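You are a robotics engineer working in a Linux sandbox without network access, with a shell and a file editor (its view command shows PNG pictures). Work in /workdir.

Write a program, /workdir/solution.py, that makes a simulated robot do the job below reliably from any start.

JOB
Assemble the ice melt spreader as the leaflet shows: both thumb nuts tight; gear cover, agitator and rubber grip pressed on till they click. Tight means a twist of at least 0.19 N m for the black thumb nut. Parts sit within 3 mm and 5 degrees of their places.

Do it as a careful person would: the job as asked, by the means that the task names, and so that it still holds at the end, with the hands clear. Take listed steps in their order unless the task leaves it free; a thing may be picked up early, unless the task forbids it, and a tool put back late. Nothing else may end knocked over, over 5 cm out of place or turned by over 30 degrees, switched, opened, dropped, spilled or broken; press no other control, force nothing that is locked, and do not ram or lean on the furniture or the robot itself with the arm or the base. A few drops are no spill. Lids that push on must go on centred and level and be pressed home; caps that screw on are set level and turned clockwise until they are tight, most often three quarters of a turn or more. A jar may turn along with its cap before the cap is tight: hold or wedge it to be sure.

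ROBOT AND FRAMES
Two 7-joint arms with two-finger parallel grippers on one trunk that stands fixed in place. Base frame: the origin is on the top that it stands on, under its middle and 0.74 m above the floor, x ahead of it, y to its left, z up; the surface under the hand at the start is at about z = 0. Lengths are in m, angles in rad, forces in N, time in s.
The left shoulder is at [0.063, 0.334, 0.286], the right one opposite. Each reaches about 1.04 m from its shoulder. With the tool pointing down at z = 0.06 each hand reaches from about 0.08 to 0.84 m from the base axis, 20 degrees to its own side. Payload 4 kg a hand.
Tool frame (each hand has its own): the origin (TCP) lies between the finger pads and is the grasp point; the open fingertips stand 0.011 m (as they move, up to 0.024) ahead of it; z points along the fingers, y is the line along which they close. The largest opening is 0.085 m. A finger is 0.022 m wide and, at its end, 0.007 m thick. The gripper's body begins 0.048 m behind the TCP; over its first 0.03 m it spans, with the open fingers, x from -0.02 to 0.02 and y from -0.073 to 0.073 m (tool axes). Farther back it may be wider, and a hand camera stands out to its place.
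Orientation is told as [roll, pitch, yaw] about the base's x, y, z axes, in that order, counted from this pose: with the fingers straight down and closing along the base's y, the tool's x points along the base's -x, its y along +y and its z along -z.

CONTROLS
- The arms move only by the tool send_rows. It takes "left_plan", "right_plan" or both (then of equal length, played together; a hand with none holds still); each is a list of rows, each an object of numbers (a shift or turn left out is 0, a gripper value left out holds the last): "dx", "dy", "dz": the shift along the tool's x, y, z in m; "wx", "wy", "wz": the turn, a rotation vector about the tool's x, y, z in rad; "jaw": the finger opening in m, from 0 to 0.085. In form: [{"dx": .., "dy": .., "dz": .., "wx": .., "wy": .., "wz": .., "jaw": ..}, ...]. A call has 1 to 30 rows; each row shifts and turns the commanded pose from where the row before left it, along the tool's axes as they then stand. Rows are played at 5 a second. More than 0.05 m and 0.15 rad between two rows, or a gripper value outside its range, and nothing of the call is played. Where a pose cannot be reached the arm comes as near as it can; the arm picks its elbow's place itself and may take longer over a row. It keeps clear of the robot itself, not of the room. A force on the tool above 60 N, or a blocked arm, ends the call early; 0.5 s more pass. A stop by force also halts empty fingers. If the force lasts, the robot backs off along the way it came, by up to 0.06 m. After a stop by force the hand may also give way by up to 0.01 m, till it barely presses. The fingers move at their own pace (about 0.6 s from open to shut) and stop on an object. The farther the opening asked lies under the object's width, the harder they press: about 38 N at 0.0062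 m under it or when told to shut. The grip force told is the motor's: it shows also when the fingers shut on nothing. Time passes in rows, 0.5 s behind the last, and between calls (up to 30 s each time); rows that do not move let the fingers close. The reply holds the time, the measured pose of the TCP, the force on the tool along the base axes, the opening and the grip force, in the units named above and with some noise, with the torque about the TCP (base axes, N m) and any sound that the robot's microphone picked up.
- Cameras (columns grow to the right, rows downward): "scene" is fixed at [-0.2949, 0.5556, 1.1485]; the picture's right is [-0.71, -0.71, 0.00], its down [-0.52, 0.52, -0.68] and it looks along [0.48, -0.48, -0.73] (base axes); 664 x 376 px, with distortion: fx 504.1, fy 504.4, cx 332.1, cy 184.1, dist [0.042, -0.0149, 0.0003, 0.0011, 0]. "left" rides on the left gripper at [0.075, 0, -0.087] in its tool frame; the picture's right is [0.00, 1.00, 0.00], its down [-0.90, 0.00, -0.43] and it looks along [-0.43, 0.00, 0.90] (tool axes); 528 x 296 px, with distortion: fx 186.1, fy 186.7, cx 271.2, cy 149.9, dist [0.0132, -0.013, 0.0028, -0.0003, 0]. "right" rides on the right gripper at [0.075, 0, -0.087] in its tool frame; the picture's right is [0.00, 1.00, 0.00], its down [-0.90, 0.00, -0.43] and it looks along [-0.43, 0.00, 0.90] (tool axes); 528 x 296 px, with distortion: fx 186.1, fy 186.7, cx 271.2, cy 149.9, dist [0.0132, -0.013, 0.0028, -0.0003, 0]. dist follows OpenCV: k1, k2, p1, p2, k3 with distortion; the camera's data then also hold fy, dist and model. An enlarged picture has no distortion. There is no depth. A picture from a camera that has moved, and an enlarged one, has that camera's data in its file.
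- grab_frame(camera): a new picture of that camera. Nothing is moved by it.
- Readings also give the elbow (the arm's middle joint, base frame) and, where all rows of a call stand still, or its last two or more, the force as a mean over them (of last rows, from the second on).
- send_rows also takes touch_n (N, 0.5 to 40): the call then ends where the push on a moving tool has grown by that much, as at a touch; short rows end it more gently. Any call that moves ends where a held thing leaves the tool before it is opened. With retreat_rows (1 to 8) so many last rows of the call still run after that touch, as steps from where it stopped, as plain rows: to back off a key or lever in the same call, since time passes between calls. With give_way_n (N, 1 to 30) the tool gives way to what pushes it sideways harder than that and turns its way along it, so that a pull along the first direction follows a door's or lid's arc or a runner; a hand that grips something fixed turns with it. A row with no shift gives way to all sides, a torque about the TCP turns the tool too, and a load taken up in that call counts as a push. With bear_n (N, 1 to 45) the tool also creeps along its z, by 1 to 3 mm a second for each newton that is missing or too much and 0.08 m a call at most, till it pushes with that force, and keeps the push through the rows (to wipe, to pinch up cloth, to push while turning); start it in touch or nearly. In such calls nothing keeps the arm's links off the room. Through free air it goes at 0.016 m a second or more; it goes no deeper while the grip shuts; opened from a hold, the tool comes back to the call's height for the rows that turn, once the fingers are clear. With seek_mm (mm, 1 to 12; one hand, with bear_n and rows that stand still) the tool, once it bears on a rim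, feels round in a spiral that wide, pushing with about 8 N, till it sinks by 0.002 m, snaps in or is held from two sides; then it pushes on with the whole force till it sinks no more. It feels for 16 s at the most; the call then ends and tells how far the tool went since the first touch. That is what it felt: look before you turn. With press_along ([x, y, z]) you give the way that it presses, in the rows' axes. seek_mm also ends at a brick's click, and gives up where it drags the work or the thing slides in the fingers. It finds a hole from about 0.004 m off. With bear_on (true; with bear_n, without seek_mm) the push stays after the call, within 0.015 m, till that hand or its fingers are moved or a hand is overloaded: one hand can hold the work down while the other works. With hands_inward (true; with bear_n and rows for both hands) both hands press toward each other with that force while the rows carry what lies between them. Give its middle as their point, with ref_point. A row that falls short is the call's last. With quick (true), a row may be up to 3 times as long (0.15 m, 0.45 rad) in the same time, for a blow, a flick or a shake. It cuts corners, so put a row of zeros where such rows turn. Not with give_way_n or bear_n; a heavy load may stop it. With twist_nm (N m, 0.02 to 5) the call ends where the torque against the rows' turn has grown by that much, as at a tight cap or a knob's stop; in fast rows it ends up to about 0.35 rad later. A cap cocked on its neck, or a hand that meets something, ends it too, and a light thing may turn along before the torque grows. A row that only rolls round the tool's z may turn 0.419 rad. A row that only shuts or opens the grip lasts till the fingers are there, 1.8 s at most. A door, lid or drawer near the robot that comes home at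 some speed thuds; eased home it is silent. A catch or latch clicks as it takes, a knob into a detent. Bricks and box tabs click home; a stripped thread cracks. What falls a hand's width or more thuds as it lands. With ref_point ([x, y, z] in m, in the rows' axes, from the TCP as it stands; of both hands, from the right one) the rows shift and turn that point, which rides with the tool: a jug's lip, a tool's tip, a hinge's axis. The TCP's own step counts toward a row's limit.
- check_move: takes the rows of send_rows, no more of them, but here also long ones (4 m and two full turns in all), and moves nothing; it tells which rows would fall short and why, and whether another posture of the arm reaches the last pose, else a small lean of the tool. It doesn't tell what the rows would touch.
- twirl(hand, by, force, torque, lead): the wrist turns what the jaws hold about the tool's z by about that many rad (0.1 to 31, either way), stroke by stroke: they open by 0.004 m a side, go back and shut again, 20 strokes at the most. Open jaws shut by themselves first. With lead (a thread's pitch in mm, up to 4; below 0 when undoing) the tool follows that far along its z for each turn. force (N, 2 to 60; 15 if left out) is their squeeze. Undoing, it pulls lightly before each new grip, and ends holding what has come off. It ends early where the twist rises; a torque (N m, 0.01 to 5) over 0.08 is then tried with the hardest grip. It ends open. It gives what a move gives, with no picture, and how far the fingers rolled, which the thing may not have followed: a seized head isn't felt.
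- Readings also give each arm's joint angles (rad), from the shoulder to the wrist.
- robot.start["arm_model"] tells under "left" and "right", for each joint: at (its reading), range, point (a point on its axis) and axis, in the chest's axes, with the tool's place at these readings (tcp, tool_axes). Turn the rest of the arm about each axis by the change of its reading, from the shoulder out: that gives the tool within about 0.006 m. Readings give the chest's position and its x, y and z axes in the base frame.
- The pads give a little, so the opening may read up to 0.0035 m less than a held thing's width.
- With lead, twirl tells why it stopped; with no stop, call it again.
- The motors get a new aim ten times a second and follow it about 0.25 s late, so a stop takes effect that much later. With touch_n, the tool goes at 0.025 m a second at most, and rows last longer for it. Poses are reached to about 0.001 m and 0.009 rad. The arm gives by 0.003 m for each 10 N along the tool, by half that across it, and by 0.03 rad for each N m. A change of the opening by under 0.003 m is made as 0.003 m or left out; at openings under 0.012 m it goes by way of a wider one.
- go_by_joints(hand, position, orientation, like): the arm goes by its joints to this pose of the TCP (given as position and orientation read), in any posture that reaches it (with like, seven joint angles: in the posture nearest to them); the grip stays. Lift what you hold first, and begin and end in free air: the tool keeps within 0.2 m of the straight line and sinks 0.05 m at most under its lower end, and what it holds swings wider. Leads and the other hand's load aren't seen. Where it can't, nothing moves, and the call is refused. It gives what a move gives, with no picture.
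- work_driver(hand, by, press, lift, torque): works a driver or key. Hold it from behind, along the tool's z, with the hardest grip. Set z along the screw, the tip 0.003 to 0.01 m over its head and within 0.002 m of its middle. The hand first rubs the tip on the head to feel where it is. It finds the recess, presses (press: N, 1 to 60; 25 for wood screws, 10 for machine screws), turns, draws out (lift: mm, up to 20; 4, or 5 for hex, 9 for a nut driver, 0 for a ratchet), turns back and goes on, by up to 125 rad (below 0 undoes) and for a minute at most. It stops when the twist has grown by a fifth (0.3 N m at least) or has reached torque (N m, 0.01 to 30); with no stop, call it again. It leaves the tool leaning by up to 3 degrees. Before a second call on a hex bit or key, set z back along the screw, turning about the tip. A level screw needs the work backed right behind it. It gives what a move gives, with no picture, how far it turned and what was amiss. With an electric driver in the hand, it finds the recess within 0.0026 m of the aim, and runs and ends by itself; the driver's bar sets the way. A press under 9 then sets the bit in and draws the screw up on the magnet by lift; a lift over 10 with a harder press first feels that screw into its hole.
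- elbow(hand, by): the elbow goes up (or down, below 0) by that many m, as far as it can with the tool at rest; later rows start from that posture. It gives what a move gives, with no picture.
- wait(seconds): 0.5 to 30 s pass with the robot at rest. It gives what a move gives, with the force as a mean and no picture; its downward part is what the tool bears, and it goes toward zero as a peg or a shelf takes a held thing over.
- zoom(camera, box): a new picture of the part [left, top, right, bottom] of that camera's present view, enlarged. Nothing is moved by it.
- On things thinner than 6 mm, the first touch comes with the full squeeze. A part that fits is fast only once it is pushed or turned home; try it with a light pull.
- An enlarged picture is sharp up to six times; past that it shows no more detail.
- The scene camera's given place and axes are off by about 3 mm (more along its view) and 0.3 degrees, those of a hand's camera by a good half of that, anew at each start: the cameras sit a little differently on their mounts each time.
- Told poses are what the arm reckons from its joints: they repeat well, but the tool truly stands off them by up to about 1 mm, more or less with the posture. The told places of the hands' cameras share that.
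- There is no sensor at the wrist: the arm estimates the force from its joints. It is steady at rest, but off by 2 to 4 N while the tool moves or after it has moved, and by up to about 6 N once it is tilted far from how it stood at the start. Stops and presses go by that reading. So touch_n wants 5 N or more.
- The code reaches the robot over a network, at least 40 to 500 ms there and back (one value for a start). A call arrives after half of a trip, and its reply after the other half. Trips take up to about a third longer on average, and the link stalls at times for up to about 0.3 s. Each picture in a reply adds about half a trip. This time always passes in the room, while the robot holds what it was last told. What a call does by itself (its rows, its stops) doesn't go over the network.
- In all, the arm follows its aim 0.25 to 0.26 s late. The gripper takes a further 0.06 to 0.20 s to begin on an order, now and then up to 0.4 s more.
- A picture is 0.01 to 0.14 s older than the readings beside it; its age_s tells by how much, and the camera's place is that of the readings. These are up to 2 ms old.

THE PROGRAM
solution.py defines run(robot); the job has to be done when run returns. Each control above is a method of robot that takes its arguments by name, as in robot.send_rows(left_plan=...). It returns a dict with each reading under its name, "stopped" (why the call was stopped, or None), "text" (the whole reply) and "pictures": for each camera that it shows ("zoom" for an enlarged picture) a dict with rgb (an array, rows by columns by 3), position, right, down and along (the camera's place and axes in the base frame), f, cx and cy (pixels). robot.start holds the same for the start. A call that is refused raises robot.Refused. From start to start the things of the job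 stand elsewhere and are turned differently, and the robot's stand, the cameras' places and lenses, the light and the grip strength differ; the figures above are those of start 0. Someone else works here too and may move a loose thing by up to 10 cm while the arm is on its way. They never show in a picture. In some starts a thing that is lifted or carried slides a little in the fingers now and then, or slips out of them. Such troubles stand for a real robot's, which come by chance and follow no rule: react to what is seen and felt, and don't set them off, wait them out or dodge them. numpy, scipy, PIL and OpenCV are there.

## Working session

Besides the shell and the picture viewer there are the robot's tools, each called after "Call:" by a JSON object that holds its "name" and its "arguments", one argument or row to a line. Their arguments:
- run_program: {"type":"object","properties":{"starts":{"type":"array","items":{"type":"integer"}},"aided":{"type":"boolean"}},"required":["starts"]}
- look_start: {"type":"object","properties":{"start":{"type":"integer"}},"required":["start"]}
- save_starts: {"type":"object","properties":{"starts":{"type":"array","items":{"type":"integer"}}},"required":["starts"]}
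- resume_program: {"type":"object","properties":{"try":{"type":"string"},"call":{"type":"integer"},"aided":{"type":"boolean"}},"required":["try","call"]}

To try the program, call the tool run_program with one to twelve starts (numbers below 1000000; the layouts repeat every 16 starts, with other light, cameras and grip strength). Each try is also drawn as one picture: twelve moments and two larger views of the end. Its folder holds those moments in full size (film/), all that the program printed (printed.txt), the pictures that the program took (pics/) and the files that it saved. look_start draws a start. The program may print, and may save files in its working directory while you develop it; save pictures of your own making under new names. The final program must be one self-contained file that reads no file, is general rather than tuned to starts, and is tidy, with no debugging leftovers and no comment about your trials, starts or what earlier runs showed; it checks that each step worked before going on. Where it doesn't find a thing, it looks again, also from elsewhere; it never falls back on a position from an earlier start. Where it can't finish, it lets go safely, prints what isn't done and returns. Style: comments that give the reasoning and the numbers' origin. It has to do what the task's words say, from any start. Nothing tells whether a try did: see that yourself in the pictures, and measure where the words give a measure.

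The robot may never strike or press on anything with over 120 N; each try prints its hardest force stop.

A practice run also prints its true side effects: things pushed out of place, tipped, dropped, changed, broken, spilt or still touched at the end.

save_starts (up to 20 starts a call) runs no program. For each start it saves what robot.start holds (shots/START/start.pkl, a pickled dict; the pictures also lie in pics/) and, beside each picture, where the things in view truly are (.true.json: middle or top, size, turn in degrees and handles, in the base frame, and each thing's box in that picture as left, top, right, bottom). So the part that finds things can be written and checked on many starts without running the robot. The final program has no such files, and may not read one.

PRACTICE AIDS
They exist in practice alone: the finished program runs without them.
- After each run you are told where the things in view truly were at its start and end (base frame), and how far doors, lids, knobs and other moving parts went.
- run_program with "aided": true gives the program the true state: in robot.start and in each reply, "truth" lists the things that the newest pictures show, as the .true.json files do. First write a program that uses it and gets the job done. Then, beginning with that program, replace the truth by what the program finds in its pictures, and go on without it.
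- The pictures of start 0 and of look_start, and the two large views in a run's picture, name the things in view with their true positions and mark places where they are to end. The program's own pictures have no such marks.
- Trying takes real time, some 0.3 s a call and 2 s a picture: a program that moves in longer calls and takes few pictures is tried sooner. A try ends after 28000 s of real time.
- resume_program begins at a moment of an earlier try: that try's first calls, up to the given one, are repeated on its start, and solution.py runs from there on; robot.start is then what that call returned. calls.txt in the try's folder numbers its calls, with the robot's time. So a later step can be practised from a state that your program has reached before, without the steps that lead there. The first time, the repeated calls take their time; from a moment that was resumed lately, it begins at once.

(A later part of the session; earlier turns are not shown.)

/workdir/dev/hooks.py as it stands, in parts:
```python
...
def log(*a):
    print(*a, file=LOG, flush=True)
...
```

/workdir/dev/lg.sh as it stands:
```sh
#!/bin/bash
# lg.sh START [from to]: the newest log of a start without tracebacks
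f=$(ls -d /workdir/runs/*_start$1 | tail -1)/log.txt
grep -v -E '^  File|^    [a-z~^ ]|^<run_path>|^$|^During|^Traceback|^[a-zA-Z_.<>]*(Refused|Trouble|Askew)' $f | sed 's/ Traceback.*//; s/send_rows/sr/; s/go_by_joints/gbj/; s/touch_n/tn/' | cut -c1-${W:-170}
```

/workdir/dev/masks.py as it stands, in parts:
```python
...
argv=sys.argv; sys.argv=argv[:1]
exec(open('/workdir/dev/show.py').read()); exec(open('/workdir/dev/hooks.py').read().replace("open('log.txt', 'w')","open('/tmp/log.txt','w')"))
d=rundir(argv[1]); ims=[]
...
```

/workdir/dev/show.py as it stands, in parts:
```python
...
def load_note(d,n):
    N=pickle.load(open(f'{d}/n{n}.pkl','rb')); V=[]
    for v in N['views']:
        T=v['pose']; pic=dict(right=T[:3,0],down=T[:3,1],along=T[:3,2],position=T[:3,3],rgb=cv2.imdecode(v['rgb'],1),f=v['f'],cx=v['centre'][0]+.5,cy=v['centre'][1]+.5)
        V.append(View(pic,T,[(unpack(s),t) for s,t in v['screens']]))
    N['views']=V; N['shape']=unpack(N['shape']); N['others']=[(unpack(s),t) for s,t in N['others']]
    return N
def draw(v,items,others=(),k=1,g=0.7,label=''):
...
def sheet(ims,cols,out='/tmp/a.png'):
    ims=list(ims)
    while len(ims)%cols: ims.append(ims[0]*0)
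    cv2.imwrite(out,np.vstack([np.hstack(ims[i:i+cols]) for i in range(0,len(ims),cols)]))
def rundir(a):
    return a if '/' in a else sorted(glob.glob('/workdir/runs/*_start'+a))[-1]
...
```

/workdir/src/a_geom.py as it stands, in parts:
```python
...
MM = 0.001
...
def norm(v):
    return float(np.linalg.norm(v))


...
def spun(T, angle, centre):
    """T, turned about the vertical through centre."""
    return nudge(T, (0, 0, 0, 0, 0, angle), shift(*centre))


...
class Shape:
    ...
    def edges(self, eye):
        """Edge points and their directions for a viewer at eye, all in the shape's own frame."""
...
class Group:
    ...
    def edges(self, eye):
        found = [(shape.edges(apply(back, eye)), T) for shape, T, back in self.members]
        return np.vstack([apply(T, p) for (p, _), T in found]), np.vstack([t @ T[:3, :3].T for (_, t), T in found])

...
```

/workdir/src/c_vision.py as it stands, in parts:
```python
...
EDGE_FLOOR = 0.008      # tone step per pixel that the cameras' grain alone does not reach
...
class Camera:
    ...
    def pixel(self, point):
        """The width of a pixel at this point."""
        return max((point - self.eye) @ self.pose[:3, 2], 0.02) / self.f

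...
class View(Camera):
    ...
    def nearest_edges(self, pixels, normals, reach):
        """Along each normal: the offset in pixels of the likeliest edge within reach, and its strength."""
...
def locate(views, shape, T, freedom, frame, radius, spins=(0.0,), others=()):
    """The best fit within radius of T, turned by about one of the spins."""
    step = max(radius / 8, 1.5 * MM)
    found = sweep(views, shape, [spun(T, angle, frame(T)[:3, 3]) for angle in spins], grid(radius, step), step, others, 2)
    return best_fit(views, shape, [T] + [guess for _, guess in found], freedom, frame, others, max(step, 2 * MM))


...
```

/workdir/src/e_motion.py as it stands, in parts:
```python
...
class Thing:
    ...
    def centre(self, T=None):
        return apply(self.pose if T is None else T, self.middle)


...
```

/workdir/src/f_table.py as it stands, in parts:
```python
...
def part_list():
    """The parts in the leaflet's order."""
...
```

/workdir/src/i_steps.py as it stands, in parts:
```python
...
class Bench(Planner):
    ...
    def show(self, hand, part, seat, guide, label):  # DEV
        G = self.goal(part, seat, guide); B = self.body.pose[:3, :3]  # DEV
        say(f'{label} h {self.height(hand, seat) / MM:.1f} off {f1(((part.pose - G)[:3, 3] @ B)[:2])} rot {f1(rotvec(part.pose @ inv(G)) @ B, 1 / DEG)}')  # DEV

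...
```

```bash
cd /workdir && for s in 305 307; do echo "--- $s"; dev/lg.sh $s | awk '/^== gear cover/{p=1} /^== spinner/{p=0} p' | grep -v '^  \[' | grep -v -E '^n[0-9]+ (gear cover|spindle)' | head -60 | cut -c1-70 | paste - - ; done
```

```text
--- 305
== gear cover: left, tilt 20 cost 1.5	  flip 0.93 0.85 err -0 -0 1 yaw 0
  flip 0.91 0.84 err -0 -0 1 yaw 0	width 68.4 of 68.0
n56 gripped s0.84 d 0.0 0.1 0.0 r 0.1 0.1 0.1	n57 hold s0.84 d -0.0 -0.0 0.0 r 0.0 0.1 0.1
n58 body s0.92 d -0.5 -0.1 -0.0 r -0.1 0.0 0.4	n60 body s0.89 d 0.1 -0.6 0.0 r -0.1 -0.1 -0.4
  68 touch h 69.0 off -0.3 -0.5 rot 0.0 0.3 -0.1	n62 body s0.89 d -0.1 -0.2 -0.0 r -0.2 -0.1 0.2
n63 hold s0.85 d 0.2 0.3 -0.1 r -1.2 0.3 -0.4	  seen h 69.1 off 0.0 -0.7 rot -0.9 -0.1 0.5
  68 touch h 69.3 off 0.3 0.1 rot -0.2 -0.1 0.0	  68 touch h 69.2 off -0.1 -0.9 rot 0.1 0.2 0.0
  68 touch h 69.0 off 0.4 -0.1 rot 0.1 -0.1 0.1	n64 body s0.89 d 0.1 0.0 -0.1 r -0.2 -0.1 0.0
n65 hold s0.86 d 0.2 0.4 -0.0 r -1.3 0.2 -0.4	  seen h 69.1 off 0.1 -0.1 rot -0.1 -0.0 0.0
  68 touch h 69.4 off -0.6 0.0 rot -0.1 -0.0 -0.0	  68 touch h 69.4 off 0.9 -1.2 rot -0.1 -0.0 -0.0
  68 touch h 69.5 off 1.4 -0.1 rot -0.1 -0.0 -0.0	n66 body s0.88 d 0.0 -0.0 0.0 r -0.2 -0.1 -0.0
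n67 hold s0.86 d 0.2 0.3 0.0 r -1.2 0.3 -0.4	  seen h 69.1 off 0.8 0.8 rot 0.1 -0.1 0.0
  68 touch h 69.4 off 0.4 -1.6 rot 0.1 -0.1 -0.1	  68 touch h 69.1 off 1.8 0.1 rot 0.1 -0.1 -0.1
  68 touch h 69.2 off -1.2 0.3 rot 0.1 -0.1 0.0	n68 body s0.90 d -0.2 0.1 0.1 r -0.2 -0.1 -0.0
n69 hold s0.85 d 0.2 0.4 0.0 r -1.3 0.3 -0.4	  seen h 69.1 off -1.0 0.1 rot -0.1 -0.1 0.1
  68 touch h 69.1 off 0.9 -1.7 rot 0.3 0.2 0.1	  68 touch h 69.0 off 1.0 0.0 rot -0.1 -0.1 0.0
  68 touch h 68.9 off -1.2 -0.5 rot -0.1 -0.1 0.0	n70 body s0.88 d 0.0 0.2 0.1 r -0.2 -0.1 -0.1
n71 hold s0.86 d 0.2 0.3 0.0 r -1.2 0.3 -0.4	  seen h 69.1 off -1.1 -0.6 rot 0.0 -0.1 0.1
  68 touch h 68.8 off 2.7 -1.5 rot 0.0 -0.1 0.1	MISHAP the gear cover does not go on
n72 hold s0.89 d -0.2 -0.1 0.2 r -0.1 -0.1 -0.1	n73 body s0.86 d -0.3 0.4 -0.3 r 0.2 0.1 0.1
n75 body s0.88 d 0.6 -0.3 -0.0 r -0.1 -0.1 -0.4	  68 touch h 69.1 off 0.5 -0.3 rot -0.0 0.2 -0.0
n77 body s0.90 d -0.3 -0.3 0.1 r -0.2 -0.0 0.4	n78 hold s0.85 d 0.1 0.3 -0.0 r -1.2 0.2 -0.4
  seen h 69.1 off 0.9 -0.8 rot -0.9 -0.2 0.3	  68 touch h 69.3 off 0.3 -0.4 rot 0.0 -0.1 0.0
  68 touch h 69.2 off 0.1 -0.8 rot 0.0 -0.1 0.0	  68 touch h 69.4 off 1.0 0.5 rot -0.3 -0.0 -0.0
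n79 body s0.88 d 0.1 0.0 0.3 r -0.1 -0.0 -0.1	n80 hold s0.87 d 0.1 0.3 0.1 r -1.1 0.2 -0.3
  seen h 69.1 off 0.9 0.7 rot -0.3 -0.0 0.0	  68 free h 63.7 off -0.3 0.5 rot 0.1 0.3 0.1
n81 body s0.81 d -0.1 0.3 0.3 r -0.1 -0.1 -0.2	n82 hold s0.92 d 0.0 0.3 0.1 r -0.9 0.2 -0.3
  seen h 13.5 off 2.4 1.9 rot 0.2 0.3 0.2	  6 free h 1.4 off 0.2 0.0 rot 0.3 0.1 0.0
seat h 1.3 off 0.3 -0.0 rot 0.1 0.2 0.2	pressed 20 False h 1.2 off 0.3 -0.2 rot 0.1 0.3 0.1
pressed 34 True h -0.3 off -0.0 -0.3 rot -0.4 0.2 0.1	n83 body s0.87 d 0.2 -0.4 0.2 r -0.1 -0.1 0.1
--- 307
== gear cover: right, tilt 28 cost 1.3	  flip 0.91 0.72 err -2 -1 -0 yaw -0
  flip 0.91 0.70 err -2 -1 -0 yaw -0	width 68.3 of 68.0
n53 gripped s0.86 d 0.2 -0.1 0.1 r 0.6 -0.2 0.1	n54 hold s0.88 d -0.1 -0.0 0.1 r -0.7 -0.3 -0.1
n55 body s0.79 d -1.8 -0.8 -0.2 r 0.1 -0.1 0.0	n57 body s0.36 d 0.6 -0.1 -0.5 r 0.0 -0.1 0.3
  68 free h 63.7 off -0.4 -0.5 rot -0.1 -0.1 -0.2	n59 body s0.77 d -0.1 0.0 -0.0 r -0.0 0.1 -0.0
n60 hold s0.95 d -0.1 0.1 -0.6 r -0.9 -0.8 -0.2	  seen h 13.8 off -0.7 -0.5 rot -0.5 0.4 -0.2
  6 touch h 6.4 off 0.2 -0.3 rot -0.2 0.1 -0.2	n61 body s0.80 d 0.0 0.3 -0.2 r 0.0 0.1 -0.1
n62 hold s0.93 d -0.1 0.1 -0.7 r -1.0 -0.9 -0.3	  seen h 7.1 off -0.2 -0.4 rot -0.3 0.2 -0.1
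  6 touch h 6.8 off -0.7 0.4 rot 0.0 -0.1 -0.1	  6 touch h 7.4 off -0.0 -0.4 rot -0.3 0.1 0.3
  6 touch h 7.7 off 0.7 -0.7 rot 0.4 -0.1 0.1	n63 body s0.78 d -0.1 -0.1 -0.1 r 0.0 0.3 0.2
n64 hold s0.95 d -0.1 0.1 -0.7 r -1.1 -0.9 -0.3	  seen h 7.7 off -0.1 -0.2 rot 0.1 0.1 -0.1
  6 touch h 7.3 off 0.4 0.7 rot -0.3 0.2 -0.3	  6 touch h 7.3 off -0.4 -1.0 rot -0.4 0.1 0.2
  6 touch h 7.6 off 1.6 -0.6 rot 0.1 -0.1 -0.4	n65 body s0.68 d 0.3 0.3 0.1 r 0.1 0.3 0.1
n66 hold s0.91 d -0.0 0.1 -0.5 r -1.0 -0.6 -0.3	  seen h 7.2 off 1.4 -0.2 rot 0.2 -0.3 -0.4
  6 touch h 5.8 off -0.4 0.5 rot -0.6 0.1 0.1	  6 touch h 7.1 off 0.2 -1.4 rot 0.3 -0.0 -0.1
  6 touch h 7.0 off 0.6 0.3 rot -0.1 -0.0 -0.1	n67 body s0.72 d -0.2 -0.4 -0.2 r -0.0 0.1 -0.3
n68 hold s0.92 d -0.0 0.1 -0.3 r -0.7 -0.3 -0.2	  seen h 7.1 off 1.2 0.1 rot 0.4 -0.3 0.2
  6 touch h 6.5 off -1.7 -0.7 rot 0.0 -0.2 0.3	  6 touch h 6.6 off 1.4 -0.8 rot -0.1 0.1 -0.3
  6 touch h 6.7 off -0.8 1.4 rot 0.1 -0.2 0.1	n69 body s0.76 d -0.2 0.1 -0.2 r 0.1 -0.2 -0.3
n70 hold s0.92 d -0.1 0.2 -0.7 r -1.2 -1.2 -0.3	  seen h 7.0 off -1.3 0.9 rot -0.1 0.7 0.3
  6 touch h 6.5 off -0.0 -1.1 rot 0.0 0.1 -0.1	MISHAP the gear cover does not go on
n71 hold s0.89 d -0.2 -0.0 0.3 r -0.7 -0.3 -0.1	n72 body s0.80 d -0.6 0.3 -0.5 r 0.1 0.1 0.2
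n74 body s0.37 d -1.0 -0.6 -0.7 r -0.0 -0.1 -1.1	  68 free h 64.0 off 0.2 -0.1 rot 0.1 0.0 0.1
n76 body s0.68 d 1.0 -0.1 0.6 r -0.1 -0.2 0.6	n77 hold s0.95 d -0.1 0.1 -0.7 r -1.2 -1.1 -0.3
  seen h 12.8 off -0.4 0.7 rot -0.4 0.7 -0.6	  6 touch h 6.2 off 0.3 -0.3 rot -0.0 0.4 -0.1
n78 body s0.82 d 0.6 0.3 -0.4 r -0.0 -0.0 0.5	n79 hold s0.85 d 0.0 -0.0 0.0 r -0.1 0.2 -0.0
  seen h 6.7 off 0.5 0.6 rot 0.9 -0.8 -0.3	  6 free h 1.3 off -0.1 -0.5 rot 0.3 -0.2 0.0
seat h 1.3 off -0.0 -0.5 rot 0.3 -0.2 0.0	pressed 20 False h 1.4 off 0.0 -0.1 rot 0.2 -0.2 0.3
pressed 34 True h -0.3 off 0.4 -0.4 rot 0.1 -1.0 0.2	n80 body s0.81 d -0.1 0.0 -0.2 r -0.1 0.0 0.0
n81 check s1.01 d -0.4 -0.1 -0.2 r 0.0 0.1 0.4	checked 0.1 -0.4 -0.2 rot -0.1 0.0 0.4
```

```bash
cd /workdir && for s in 301 302 303 305 306 307 308 309 310 311 300; do echo -n "$s: "; dev/lg.sh $s | awk '/^== /{n=$2" "$3; sub(":","",n); printf " | %s:", $3} /^  [0-9]+ (touch|free)/{printf "%s", ($2=="touch"? $1"t":$1"F") " "} /^MISHAP/{printf "M "}' | sed -E 's/(\b[0-9]+t) (\1 )+/\1+ /g' >/tmp/x; dev/lg.sh $s | python3 -c "
import sys,re,itertools
out=[]
for l in sys.stdin:
    if l.startswith('== '): out.append('|'+l.split(':')[0].split()[-1])
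    m=re.match(r'  (\d+) (touch|free)',l)
    if m: out.append(m[1]+m[2][0])
    if l.startswith('MISHAP'): out.append('M')
print(' '.join(k+('x%d'%n if n>1 else '') for k,n in ((k,len(list(g))) for k,g in itertools.groupby(out)) if not k.endswith('f')))"; done; python3 dev/show.py 305 3 1 59 61 | tail -1; cp /tmp/a.png /tmp/b.png; python3 dev/show.py 307 2 1 57 59
```

```text
301: |spindle |crankx2 Mx2 |crank |cover 6tx7 |disc |deck |nut 8t |nut 8t |disc |agitator |grip |hopper |sieve
302: |spindle |crank |cover 6tx3 |disc |deck 12t |nutx2 8t |nut |disc |agitator |grip 83tx3 |hopper |sieve
303: |spindle |crank |cover M |coverx2 68tx14 M |cover Mx7
305: |spindle |crankx2 |cover 68tx14 M 68tx4 |disc |deck |nut 8t |nut 8t Mx9
306: |spindle |crank |cover M |cover M |cover M |cover M |cover 68tx14 M 68tx14 M |cover 6tx11 |disc |deck |nut 8t |nut M |nut 8t |disc |agitator |grip M |grip M |grip M |grip M |grip M |grip M |grip M |grip M |grip M
307: |spindle |crank |cover 6tx14 M 6t |disc |deck |nut M |nut 8t Mx8
308: |spindle M |crankx2 |coverx2 6t |disc |deck |nut Mx9
309: |spindle |crank |cover 6tx4 |disc |deck |nut Mx9
310: |spindle |crankx2 |coverx2 68t 6tx14 M 68tx2 6tx2 |disc |deck |nut M |nut 8t |nut 8t |disc M |disc M |disc M |disc |agitator |grip 83tx3 |hopper |sieve
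311: |spindle |crank Mx2 |crank |cover 6t |disc |deck |nutx2 8t |nutx2 8t |disc |agitator |grip 83tx3 |hopper |sieve
300: |spindle |crank M |cover 6t |disc |deck |nut M |nut 8t |nutx2 Mx9
```

View /tmp/b.png

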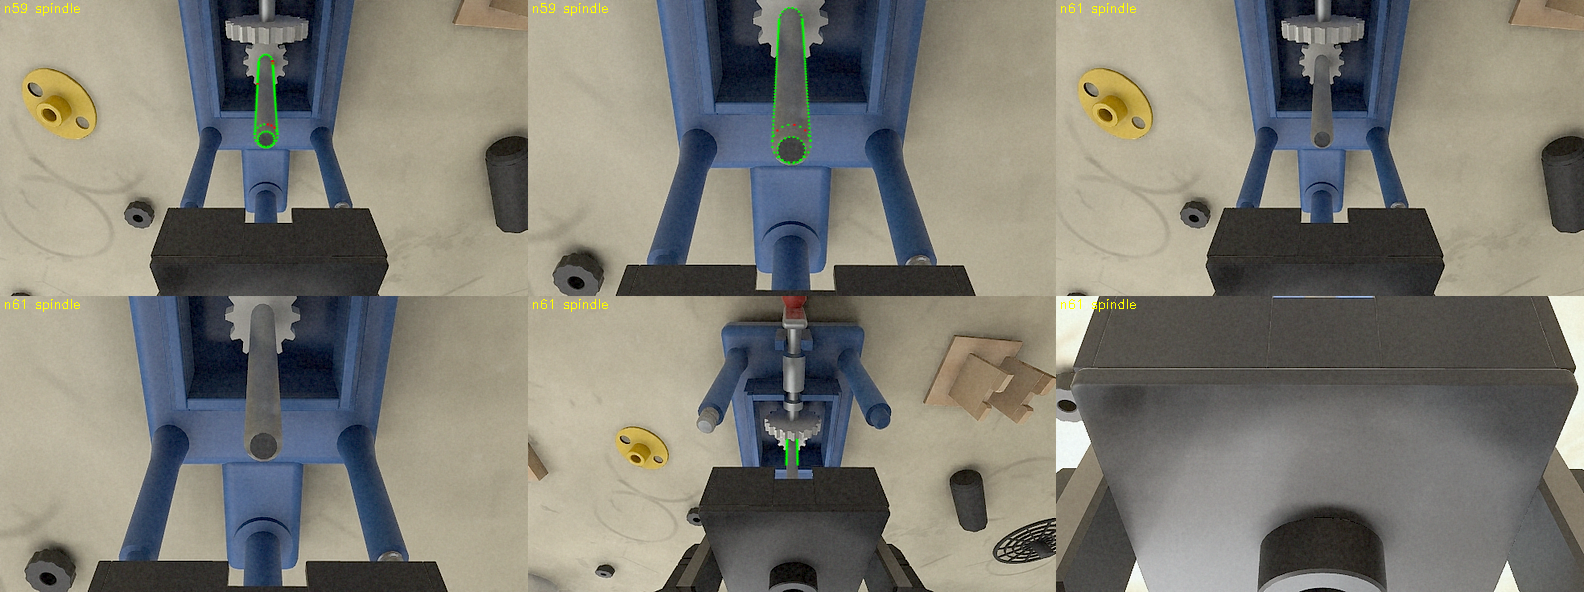

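View /tmp/a.png

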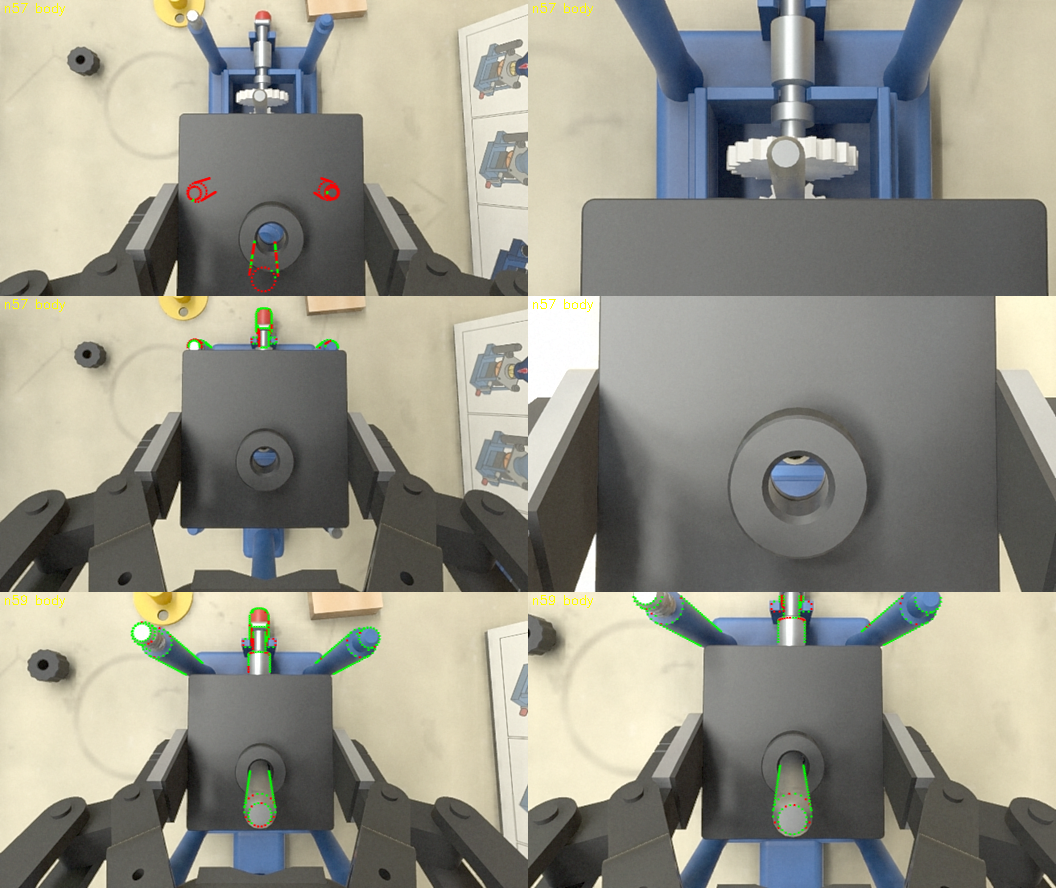

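```bash
cd /workdir && for s in 301 311 300; do echo "--- $s"; dev/lg.sh $s | grep -v '^  \[' | grep -B4 -E '^MISHAP the spreader body is not where' | cut -c1-90; done; echo; dev/lg.sh 304 | awk '/^== gear crank/{p=1} p' | grep -v '^  \[' | head -40 | cut -c1-100
```

```text
--- 301
n48 gripped s0.74 d 0.2 0.5 -0.1 r -0.1 -0.1 -0.2
n49 hold s0.73 d 0.0 -0.2 -0.0 r -0.1 0.2 0.1
n50 body s0.90 d 0.1 0.2 -0.0 r 0.1 -0.2 -0.2
n51 body s0.75 d -0.0 -0.1 -0.0 r 0.1 -0.1 0.0
MISHAP the spreader body is not where it was
--
  body 0.88 err -0 1 -0 yaw -0
n57 hold s0.72 d 0.1 -0.1 0.0 r 0.0 0.2 0.1
n58 body s0.92 d 0.6 0.2 -0.1 r 0.1 -0.2 -0.2
n59 body s0.77 d 0.0 -0.1 -0.1 r 0.1 -0.2 0.0
MISHAP the spreader body is not where it was
--- 311
n35 gripped s0.79 d -0.1 -0.4 -0.2 r -0.2 -0.2 0.5
n36 hold s0.74 d 0.1 0.0 0.0 r 0.2 0.3 -0.1
n37 body s0.89 d -0.5 -0.7 -0.3 r 0.0 -0.0 0.0
n38 body s0.72 d 0.0 -0.1 -0.3 r -0.0 -0.0 0.0
MISHAP the spreader body is not where it was
--
  body 0.85 err 1 1 0 yaw 0
n44 hold s0.76 d 0.1 0.2 0.1 r 0.2 0.4 -0.2
n45 body s0.91 d -1.6 -2.1 -0.2 r -0.0 -0.0 -0.1
n46 body s0.73 d 0.0 -0.0 -0.2 r -0.0 -0.0 0.0
MISHAP the spreader body is not where it was
--- 300
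n42 gripped s0.78 d -0.1 0.4 -0.1 r -0.3 -0.1 -0.3
n43 hold s0.72 d 0.2 0.3 -0.2 r -0.0 -0.1 -0.4
n44 body s0.91 d -0.2 -0.7 -0.3 r 0.1 0.0 -0.1
n45 body s0.67 d 0.0 0.0 -0.4 r 0.1 -0.0 0.0
MISHAP the spreader body is not where it was
--
width 25.2 of 25.0
n121 gripped s0.92 d 0.0 0.2 0.0 r 0.2 -0.1 0.0
n122 hold s0.72 d 0.0 -0.1 0.1 r 0.6 0.2 0.0
n123 body s0.49 d -0.1 1.9 0.4 r 0.3 -0.3 0.1
MISHAP the spreader body is not where it was

== gear crank: left, tilt 10 cost 1.5
n40 gear crank s0.75 d -1.5 1.0 -0.6 r -0.9 0.3 0.2
n41 gear crank s0.76 d 0.1 0.0 0.1 r 0.1 -0.3 0.1
n42 gear crank s0.80 d 0.1 0.0 0.1 r 0.4 -0.2 0.1
width 14.0 of 14.5
n43 gripped s0.72 d -0.1 0.4 0.0 r -0.0 -0.0 0.1
n44 hold s0.88 d -0.3 -0.0 0.8 r -0.5 -0.4 -0.1
n45 body s0.68 d -0.5 -0.5 -0.1 r -0.1 0.0 -0.1
MISHAP the left hand met something: stopped in row 13 (left hand): the force on the tool changed by 
n46 hold SLID s0.65 d -7.0 -0.3 14.3 r 0.5 -18.6 0.1
n47 body s0.62 d 0.2 0.1 -0.1 r -0.0 -0.1 0.3
MISHAP the left hand met something: stopped in row 11 (left hand): the force on the tool changed by 
n48 hold SLID s0.76 d -15.4 0.0 18.0 r -0.4 -17.4 -0.3
== gear crank: right, tilt 1 cost 1.1
n49 gear crank s0.91 d 0.4 0.3 1.0 r 0.1 0.3 0.1
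n50 gear crank s0.91 d -0.1 0.0 0.7 r -0.1 0.2 -0.0
n51 gear crank s0.93 d -0.1 0.1 0.1 r -0.1 -0.1 -0.0
width 14.0 of 14.5
n52 gripped s0.95 d -0.1 -0.4 0.1 r 0.2 -0.2 -0.3
n53 hold s0.91 d 0.2 0.0 -0.8 r 0.1 0.3 -0.0
n54 body s0.80 d 0.1 0.4 0.0 r -0.0 0.1 -0.3
MISHAP the right hand met something: stopped in row 11 (right hand): the force on the tool changed b
n55 hold s0.92 d 0.0 -0.1 0.6 r 0.2 -2.7 -0.1
n56 body s0.75 d 0.2 0.2 0.2 r -0.0 -0.1 0.3
MISHAP the right hand met something: stopped in row 11 (right hand): the force on the tool changed b
n57 hold SLID s0.88 d -7.1 -0.2 20.4 r 0.1 -18.9 -0.2
== gear crank: left, tilt 1 cost 1.8
n58 gear crank s0.83 d 0.3 0.1 1.6 r 0.6 -0.6 0.1
n59 gear crank s0.85 d 0.1 0.3 0.5 r 0.2 0.0 0.0
n60 gear crank s0.86 d -0.0 0.1 0.1 r -0.1 0.2 -0.0
width 14.0 of 14.5
n61 gripped s0.84 d -0.1 0.4 0.1 r -0.2 -0.1 0.2
n62 hold s0.87 d -0.1 -0.1 -0.1 r -0.3 0.1 -0.1
n63 body s0.77 d -0.3 -0.6 -0.3 r -0.0 0.1 -0.3
MISHAP the left hand met something: stopped in row 12 (left hand): the force on the tool changed by 
n64 hold SLID s0.93 d -3.7 -1.1 13.8 r 0.3 -12.3 -0.9
n65 body s0.74 d 0.1 0.3 -0.3 r 0.0 0.1 0.0
MISHAP the left hand met something: stopped in row 13 (left hand): the force on the tool changed by 
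n66 hold SLID s0.79 d -11.0 -0.1 20.7 r -0.0 -19.2 -0.1
== gear crank: right, tilt 1 cost 1.9
```

```bash
cd /workdir && python3 - <<'EOF'
import sys; sys.argv=['x']
exec(open('dev/show.py').read())
ims=[]
for s,n,ii in (('304',45,(0,1)),('301',51,(2,3)),('300',123,(0,1))):
    N=load_note(rundir(s),n)
    for i in ii: ims.append(draw(N['views'][i],[(N['shape'],N['T'])],N['others'],1,label=f'{s} n{n}'))
sheet(ims,2)
EOF
dev/lg.sh 304 | grep -B8 -m1 "MISHAP the left hand met" | cut -c1-150
```

```text
  [84] t124 l sr  p 241.4 -356.1 69.3 F -2 2 -2 Tz -0.14 w 14.0  
  [85] t125 l sr  p 241.3 -356.3 138.7 F -2 -1 -1 Tz -0.16 w 14.0  
  [86] t131 l gbj  p 282.8 -124.1 253.6 F -1 1 -2 Tz -0.13 w 14.0  
  [87] t133 l gbj  p 282.2 -124.3 203.4 F -1 1 -0 Tz -0.06 w 14.0  
n44 hold s0.88 d -0.3 -0.0 0.8 r -0.5 -0.4 -0.1
n45 body s0.68 d -0.5 -0.5 -0.1 r -0.1 0.0 -0.1
  [92] t139 l sr {'tn': 8} p 311.2 -127.1 199.1 F -2 1 -0 Tz -0.10 w 14.0  
  [93] t142 l sr {'tn': 8} p 311.3 -130.6 150.2 F 0 1 -1 Tz -0.23 w 14.0 stopped in row 13 (left hand): TOUCH 
MISHAP the left hand met something: stopped in row 13 (left hand): the force on the tool changed by as much as was asked; the commanded pose now lies 
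```

View /tmp/a.png

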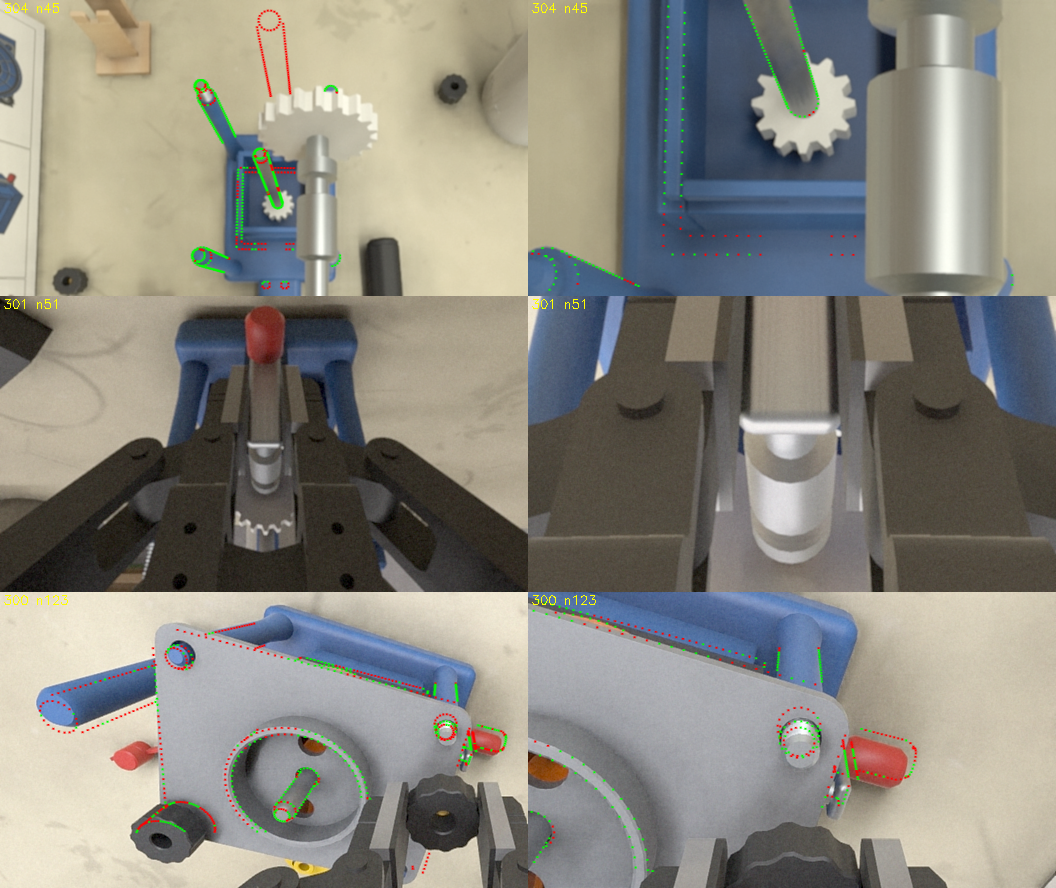

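```bash
cd /workdir && dev/lg.sh 304 | grep -E 'body' | head -8; dev/lg.sh 306 | grep -E '^  flip|^n[0-9]+ (gear cover|rubber grip)|^  (cover|grip) |^== (gear cover|rubber)' | cut -c1-80 | head -44 | paste - -
```

```text
n3 find spreader body s0.51 d 0.0 0.0 0.0 r 0.0 0.0 0.0
  body 0.51 err 10 3 -1 yaw -7
n4 find spreader body s0.19 d 0.0 0.0 0.0 r 0.0 0.0 0.0
  body 0.19 err 198 -373 0 yaw 21
n22 find spreader body s0.74 d 0.0 0.0 0.0 r 0.0 0.0 0.0
  body 0.74 err -1 -52 -1 yaw 180
n36 body s0.73 d -1.2 -0.7 0.0 r -0.0 -0.0 0.0
n37 body s0.67 d -0.1 0.2 -0.0 r 0.1 -0.0 0.0
  cover 0.84 err -0 1 -0 yaw 1	  grip 0.75 err 1 0 0 yaw 1
== gear cover: right, tilt 20 cost 1.8	n39 gear cover s0.76 d -0.3 0.1 1.2 r -0.1 0.0 -0.2
  flip 0.76 0.79 err -0 1 1 yaw 0	== gear cover: left, tilt 20 cost 1.2
n40 gear cover s0.75 d -0.3 0.4 -1.0 r -0.4 0.0 0.1	  flip 0.75 0.91 err -1 1 -0 yaw -179
== gear cover: right, tilt 20 cost 2.2	n41 gear cover s0.81 d 0.2 0.3 1.2 r -0.1 0.0 -0.1
  flip 0.81 0.69 err -0 2 1 yaw 0	n42 gear cover s0.78 d 0.1 -0.3 -0.3 r 0.4 -0.0 0.0
  flip 0.78 0.80 err -0 1 1 yaw 0	== gear cover: left, tilt 20 cost 1.6
n43 gear cover s0.74 d -0.1 0.1 -0.8 r -0.4 0.0 0.2	  flip 0.74 0.91 err -0 1 -0 yaw -179
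== gear cover: right, tilt 20 cost 2.6	n44 gear cover s0.84 d 0.1 -0.0 0.8 r 0.6 0.0 -0.1
  flip 0.84 0.80 err -0 1 1 yaw 0	n45 gear cover s0.83 d -0.2 0.1 0.2 r 0.2 0.1 -0.1
  flip 0.83 0.81 err -0 1 1 yaw 0	n46 gear cover s0.83 d -0.0 -0.3 -0.3 r -0.1 -0.1 0.2
== gear cover: right, tilt 28 cost 2.8	n79 gear cover s0.87 d 0.5 -0.4 0.2 r -0.1 -0.0 -0.4
  flip 0.87 0.70 err -17 101 0 yaw 47	n80 gear cover s0.92 d 0.0 0.1 0.2 r 0.0 -0.0 0.1
  flip 0.92 0.72 err -17 102 0 yaw 47	n81 gear cover s0.90 d 0.0 0.3 0.2 r 0.1 -0.1 -0.0
== rubber grip: right, tilt 44 cost 1.1	n178 rubber grip s0.88 d -0.7 0.0 1.0 r -0.2 1.1 -0.4
  flip 0.88 0.83 err 0 0 1 yaw 0	n179 rubber grip s0.85 d 0.4 0.1 0.6 r -0.0 0.2 -0.1
  flip 0.85 0.90 err 1 0 1 yaw 1	== rubber grip: detour by left, tilt 18 cost inf to 440 -55
n180 rubber grip s0.73 d -0.4 -0.3 -0.3 r 0.0 -0.1 0.1	  flip 0.73 0.91 err 1 -0 1 yaw 180
== rubber grip: right, tilt 45 cost 1.5	n181 rubber grip s0.88 d 0.3 0.2 0.2 r -0.0 0.1 0.0
  flip 0.88 0.85 err 1 -0 1 yaw 1	n182 rubber grip s0.77 d 0.5 0.2 0.5 r 0.0 -0.1 -0.0
  flip 0.77 0.88 err 1 0 1 yaw 0	== rubber grip: detour by left, tilt 18 cost inf to 440 -55
n183 rubber grip s0.71 d -0.6 -0.0 -0.3 r 0.0 -0.1 -0.1	  flip 0.71 0.88 err 1 0 1 yaw 180
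```

```bash
cd /workdir && python3 - <<'EOF'
import sys; sys.argv=['x']
exec(open('dev/show.py').read())
ims=[]
for s,n,ii in (('306',39,(0,)),('306',45,(1,)),('306',46,(1,)),('306',179,(0,1)),('306',182,(1,)),('304',3,(0,)),('304',22,(0,)),('306',47,(0,))):
    N=load_note(rundir(s),n)
    for i in ii: ims.append(draw(N['views'][i],[(N['shape'],N['T'])],N['others'],1,label=f'{s} n{n}'))
sheet(ims,3)
EOF
dev/lg.sh 306 | grep -E 'pads|^n4[6-9]|^n5[0-3]'
```

```text
n1 pads s0.99 d 0.7 -0.7 -1.7 r -0.0 -0.1 0.1
n9 pads s1.00 d -1.3 -1.5 -0.2 r -0.0 -0.1 0.0
n46 gear cover s0.83 d -0.0 -0.3 -0.3 r -0.1 -0.1 0.2
n47 gripped s0.75 d 0.0 -0.1 -0.1 r -0.2 -0.2 0.1
n48 hold s0.80 d -0.0 0.2 -0.0 r -0.4 -0.1 -0.0
n49 body s0.92 d 0.5 -0.2 -0.3 r 0.0 -0.0 -0.2
n50 spindle s0.91 d -0.2 0.1 0.3 r -0.0 -0.1 -0.0
n51 body s0.87 d -0.2 -0.2 -0.0 r 0.2 -0.0 -0.1
n52 spindle s0.97 d -2.5 2.9 -0.1 r -1.4 -1.3 -0.0
n53 body s0.89 d -0.2 0.2 0.5 r 0.2 0.1 0.1
```

View /tmp/a.png

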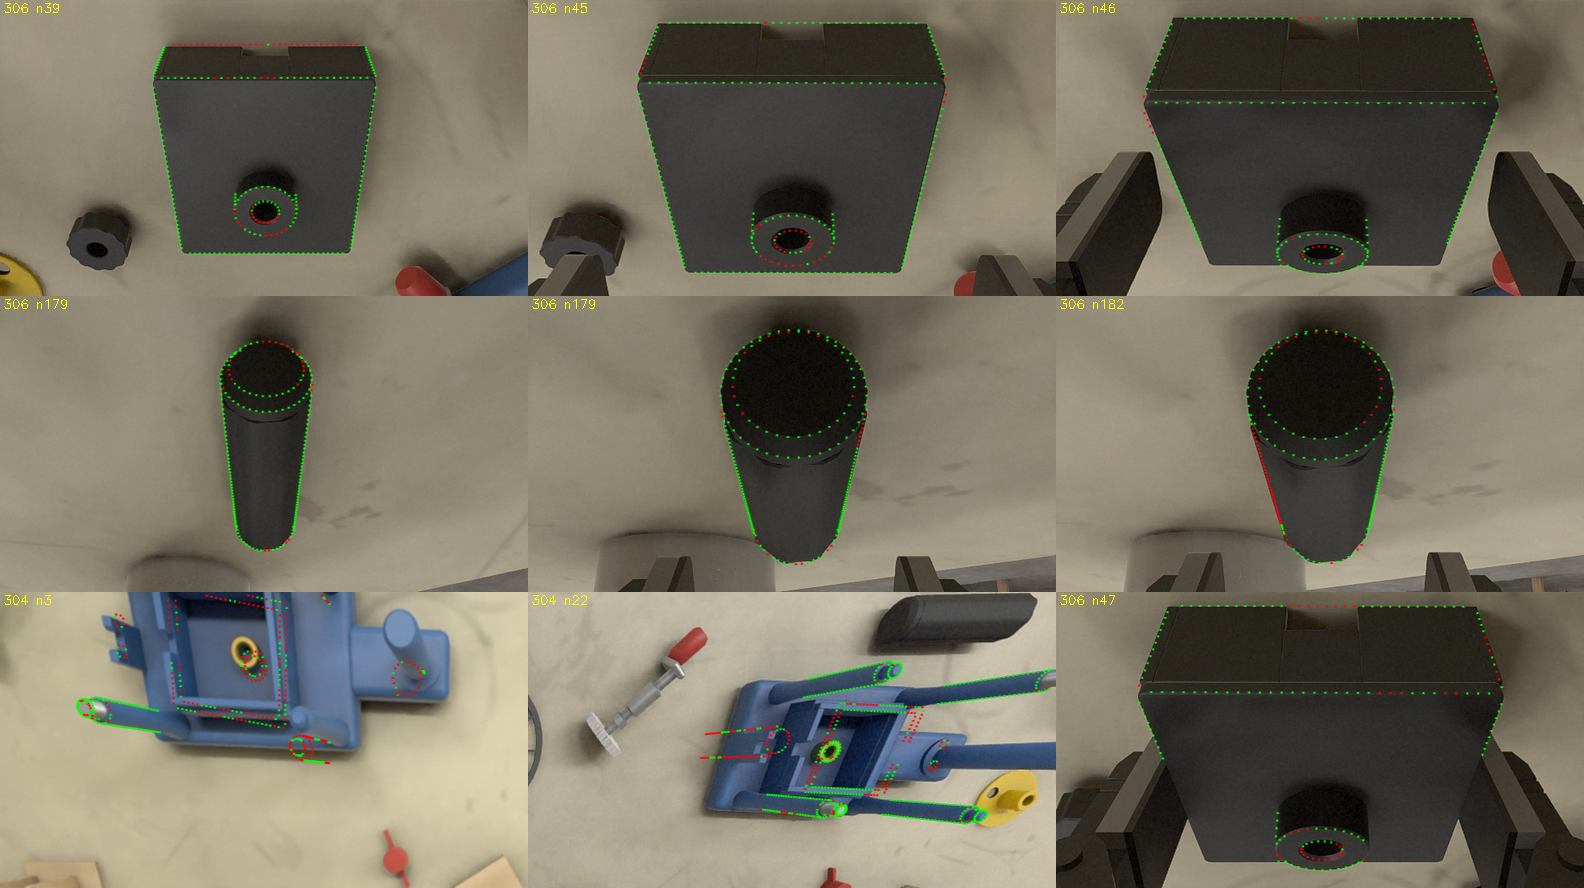

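```bash
cd /workdir && cat > /tmp/t7.py <<'EOF'
import sys; sys.argv=['x']
exec(open('/workdir/dev/show.py').read())
import re
P={p.name:p for p in part_list()}
def noise(v):
    if not hasattr(v,'nz'):
        g=np.linalg.norm(cv2.Sobel(v.tone,-1,1,0,scale=1/8),axis=2); b=np.minimum((cv2.blur(v.tone[...,1],(5,5))*12).astype(int),11)
        v.nz=np.array([np.median(g[b==i]) if (b==i).sum()>300 else 0 for i in range(12)])[b]
    return v.nz
def scores(views,shape,T,others):
    out=np.zeros(4); n=0; nz=[]
    for v in views:
        p,px,nr=v.edges(shape,T,others)
        if not len(p): continue
        reach=max(1*MM/v.pixel(T[:3,3]),1.5); off,st=v.nearest_edges(px,nr,reach)
        on=np.abs(off)<max(1,.5*MM/v.pixel(T[:3,3])); x,y=np.round(px).astype(int).T; z=noise(v)[y,x]; nz+=list(z)
        out+=[np.sum(on&(st>EDGE_FLOOR)),np.sum(on&(st>np.maximum(EDGE_FLOOR,2.2*z))),np.sum(on&(st>np.maximum(.6*EDGE_FLOOR,2.6*z))),np.sum(on*np.clip(st/np.maximum(z,.001)/2-.7,0,1))]; n+=len(p)
    return out/n,np.max(nz)
for d in sorted(glob.glob('/workdir/runs/03[47]_start*')):
    L=open(d+'/log.txt').read().split('\n')
    for i,l in enumerate(L):
        m=re.match(r'n(\d+) (find )?(gear cover|rubber grip) s(\S+)',l)
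        if not m or float(m[4])<0.7 or 'err' not in L[i+1] or L[i+1].startswith('  ['): continue
        yaw=abs(float(L[i+1].split('yaw')[-1]))
        if 10<yaw<170: continue
        N=load_note(d,m[1]); part=P[m[3]]; T=N['T']
        _,F=locate(N['views'],part.shape,spun(T,np.pi,part.centre(T)),part.freedom,part.fit_frame,4*MM,(0.,),N['others'])
        if yaw>90: T,F=F,T
        a,z=scores(N['views'],part.shape,T,N['others']); b,_=scores(N['views'],part.shape,F,N['others'])
        print(d[-3:],m[3][-5:],'F' if m[2] else ' ','%.4f'%z,' '.join('%.2f%+.2f'%(x,x-y) for x,y in zip(a,a*0+b)))
EOF
python3 /tmp/t7.py > /tmp/o.txt; grep -E '^306' /tmp/o.txt; python3 - <<'EOF'
import re,numpy as np
for k in ('cover',' grip'):
  for F in (True,False):
    R=np.array([[float(x) for x in re.findall(r'[-+]?\d\.\d\d(?!\d)',l[18:])] for l in open('/tmp/o.txt') if k in l and (' F ' in l)==F])
    print(k,F,len(R),'min share',R[:,::2].min(0),'mean',R[:,::2].mean(0).round(2),'min diff',R[:,1::2].min(0),'mean',R[:,1::2].mean(0).round(2),'neg',(R[:,1::2]<0.01).sum(0))
EOF
```

```text
306 cover F 0.0082 0.86+0.12 0.86+0.12 0.86+0.12 0.86+0.09
306  grip F 0.0179 0.77+0.03 0.76+0.03 0.75+0.03 0.76+0.03
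306 cover   0.0113 0.78-0.02 0.76-0.03 0.76-0.02 0.77-0.02
306 cover   0.0082 0.93+0.16 0.93+0.16 0.94+0.17 0.94+0.16
306 cover   0.0100 0.83+0.13 0.83+0.14 0.84+0.14 0.83+0.13
306 cover   0.0100 0.78-0.02 0.78-0.01 0.79-0.01 0.79-0.01
306 cover   0.0078 0.93+0.18 0.93+0.18 0.94+0.16 0.94+0.15
306 cover   0.0113 0.86+0.05 0.86+0.06 0.86+0.06 0.86+0.05
306 cover   0.0113 0.84+0.02 0.84+0.04 0.85+0.04 0.85+0.04
306  grip   0.0102 0.91+0.05 0.89+0.07 0.88+0.08 0.89+0.07
306  grip   0.0102 0.86-0.06 0.84-0.02 0.82-0.01 0.83-0.01
306  grip   0.1141 0.93+0.18 0.47+0.10 0.47+0.10 0.49+0.09
306  grip   0.0081 0.91+0.03 0.90+0.07 0.89+0.07 0.89+0.06
306  grip   0.0081 0.78-0.12 0.76-0.09 0.76-0.08 0.76-0.09
306  grip   0.1165 0.91+0.18 0.44+0.10 0.44+0.10 0.46+0.10
306  grip   0.0063 0.92+0.06 0.91+0.08 0.91+0.09 0.91+0.08
306  grip   0.0075 0.80-0.10 0.78-0.07 0.78-0.06 0.78-0.07
306  grip   0.1130 0.91+0.17 0.42+0.06 0.42+0.06 0.44+0.06
306  grip   0.0056 0.92+0.06 0.91+0.08 0.91+0.11 0.91+0.09
306  grip   0.0071 0.84-0.06 0.83-0.03 0.83-0.01 0.83-0.02
306  grip   0.1154 0.93+0.18 0.42+0.08 0.42+0.08 0.44+0.08
306  grip   0.0058 0.93+0.05 0.90+0.07 0.89+0.06 0.90+0.06
306  grip   0.0064 0.84-0.06 0.83-0.02 0.82-0.01 0.83-0.02
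cover True 22 min share [0.83 0.74 0.71 0.73] mean [0.91 0.89 0.88 0.88] min diff [0.04 0.07 0.08 0.08] mean [0.13 0.14 0.14 0.13] neg [0 0 0 0]
cover False 35 min share [0.78 0.76 0.76 0.77] mean [0.89 0.88 0.88 0.88] min diff [-0.02 -0.03 -0.02 -0.02] mean [0.13 0.13 0.13 0.12] neg [2 2 2 2]
 grip True 61 min share [0.73 0.31 0.3  0.32] mean [0.89 0.84 0.83 0.83] min diff [-0.12 -0.16 -0.08 -0.11] mean [0.1  0.12 0.12 0.11] neg [4 2 2 2]
 grip False 26 min share [0.78 0.42 0.42 0.44] mean [0.89 0.8  0.79 0.8 ] min diff [-0.12 -0.09 -0.08 -0.09] mean [0.06 0.07 0.06 0.06] neg [5 5 5 5]
```

```bash
cd /workdir && grep -E ' grip' /tmp/o.txt | cut -c1-28 | awk '{printf "%s%s:%s ", $1, ($3=="F"?"F":""), substr($NF,5)}'; echo; grep -h -E "^  grip 0\.[789]" runs/03[47]_start*/log.txt | grep -E "yaw -?1[0-9][0-9]"
```

```text
207F:+0.12 207:+0.12 207:+0.09 208F:+0.03 208F:+0.28 208:+0.07 208:+0.09 211F:+0.03 220F:+0.05 220F:+0.04 220F:+0.01 220F:+0.00 220F:+0.02 300F:+0.05 300F:+0.06 300F:+0.17 300F:+0.03 300F:+0.02 300F:+0.01 300F:+0.02 300F:-0.01 300F:+0.01 301F:+0.09 301:+0.07 301:+0.10 302F:+0.17 302:+0.08 302:+0.05 303F:+0.08 303F:+0.21 303F:+0.10 303F:+0.25 303F:+0.21 303F:+0.22 303F:+0.15 304F:+0.04 305F:+0.14 305F:+0.19 305F:+0.02 305F:+0.08 305F:+0.11 305F:+0.10 305F:+0.23 305F:+0.23 305F:+0.23 305F:+0.09 306F:+0.03 306:+0.05 306:-0.06 306:+0.18 306:+0.03 306:-0.12 306:+0.18 306:+0.06 306:-0.10 306:+0.17 306:+0.06 306:-0.06 306:+0.18 306:+0.05 306:-0.06 307F:+0.12 307F:+0.09 307F:+0.06 307F:+0.14 307F:+0.07 307F:+0.16 307F:+0.08 307F:+0.14 307F:+0.11 308F:+0.12 308F:+0.17 309F:+0.13 309F:+0.08 309F:+0.06 309F:+0.19 309F:+0.18 309F:-0.12 309F:+0.12 309F:-0.07 309F:+0.22 310F:+0.10 310:+0.07 310:+0.12 311F:+0.11 311:+0.14 311:+0.07 
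  grip 0.87 err 5 124 -1 yaw 163
  grip 0.88 err -0 -2 1 yaw 180
  grip 0.83 err -1 -1 1 yaw 180
  grip 0.85 err -1 -2 1 yaw 180
  grip 0.72 err 1 1 2 yaw 179
  grip 0.82 err 10 2 -3 yaw 179
  grip 0.80 err 9 2 -3 yaw 179
```

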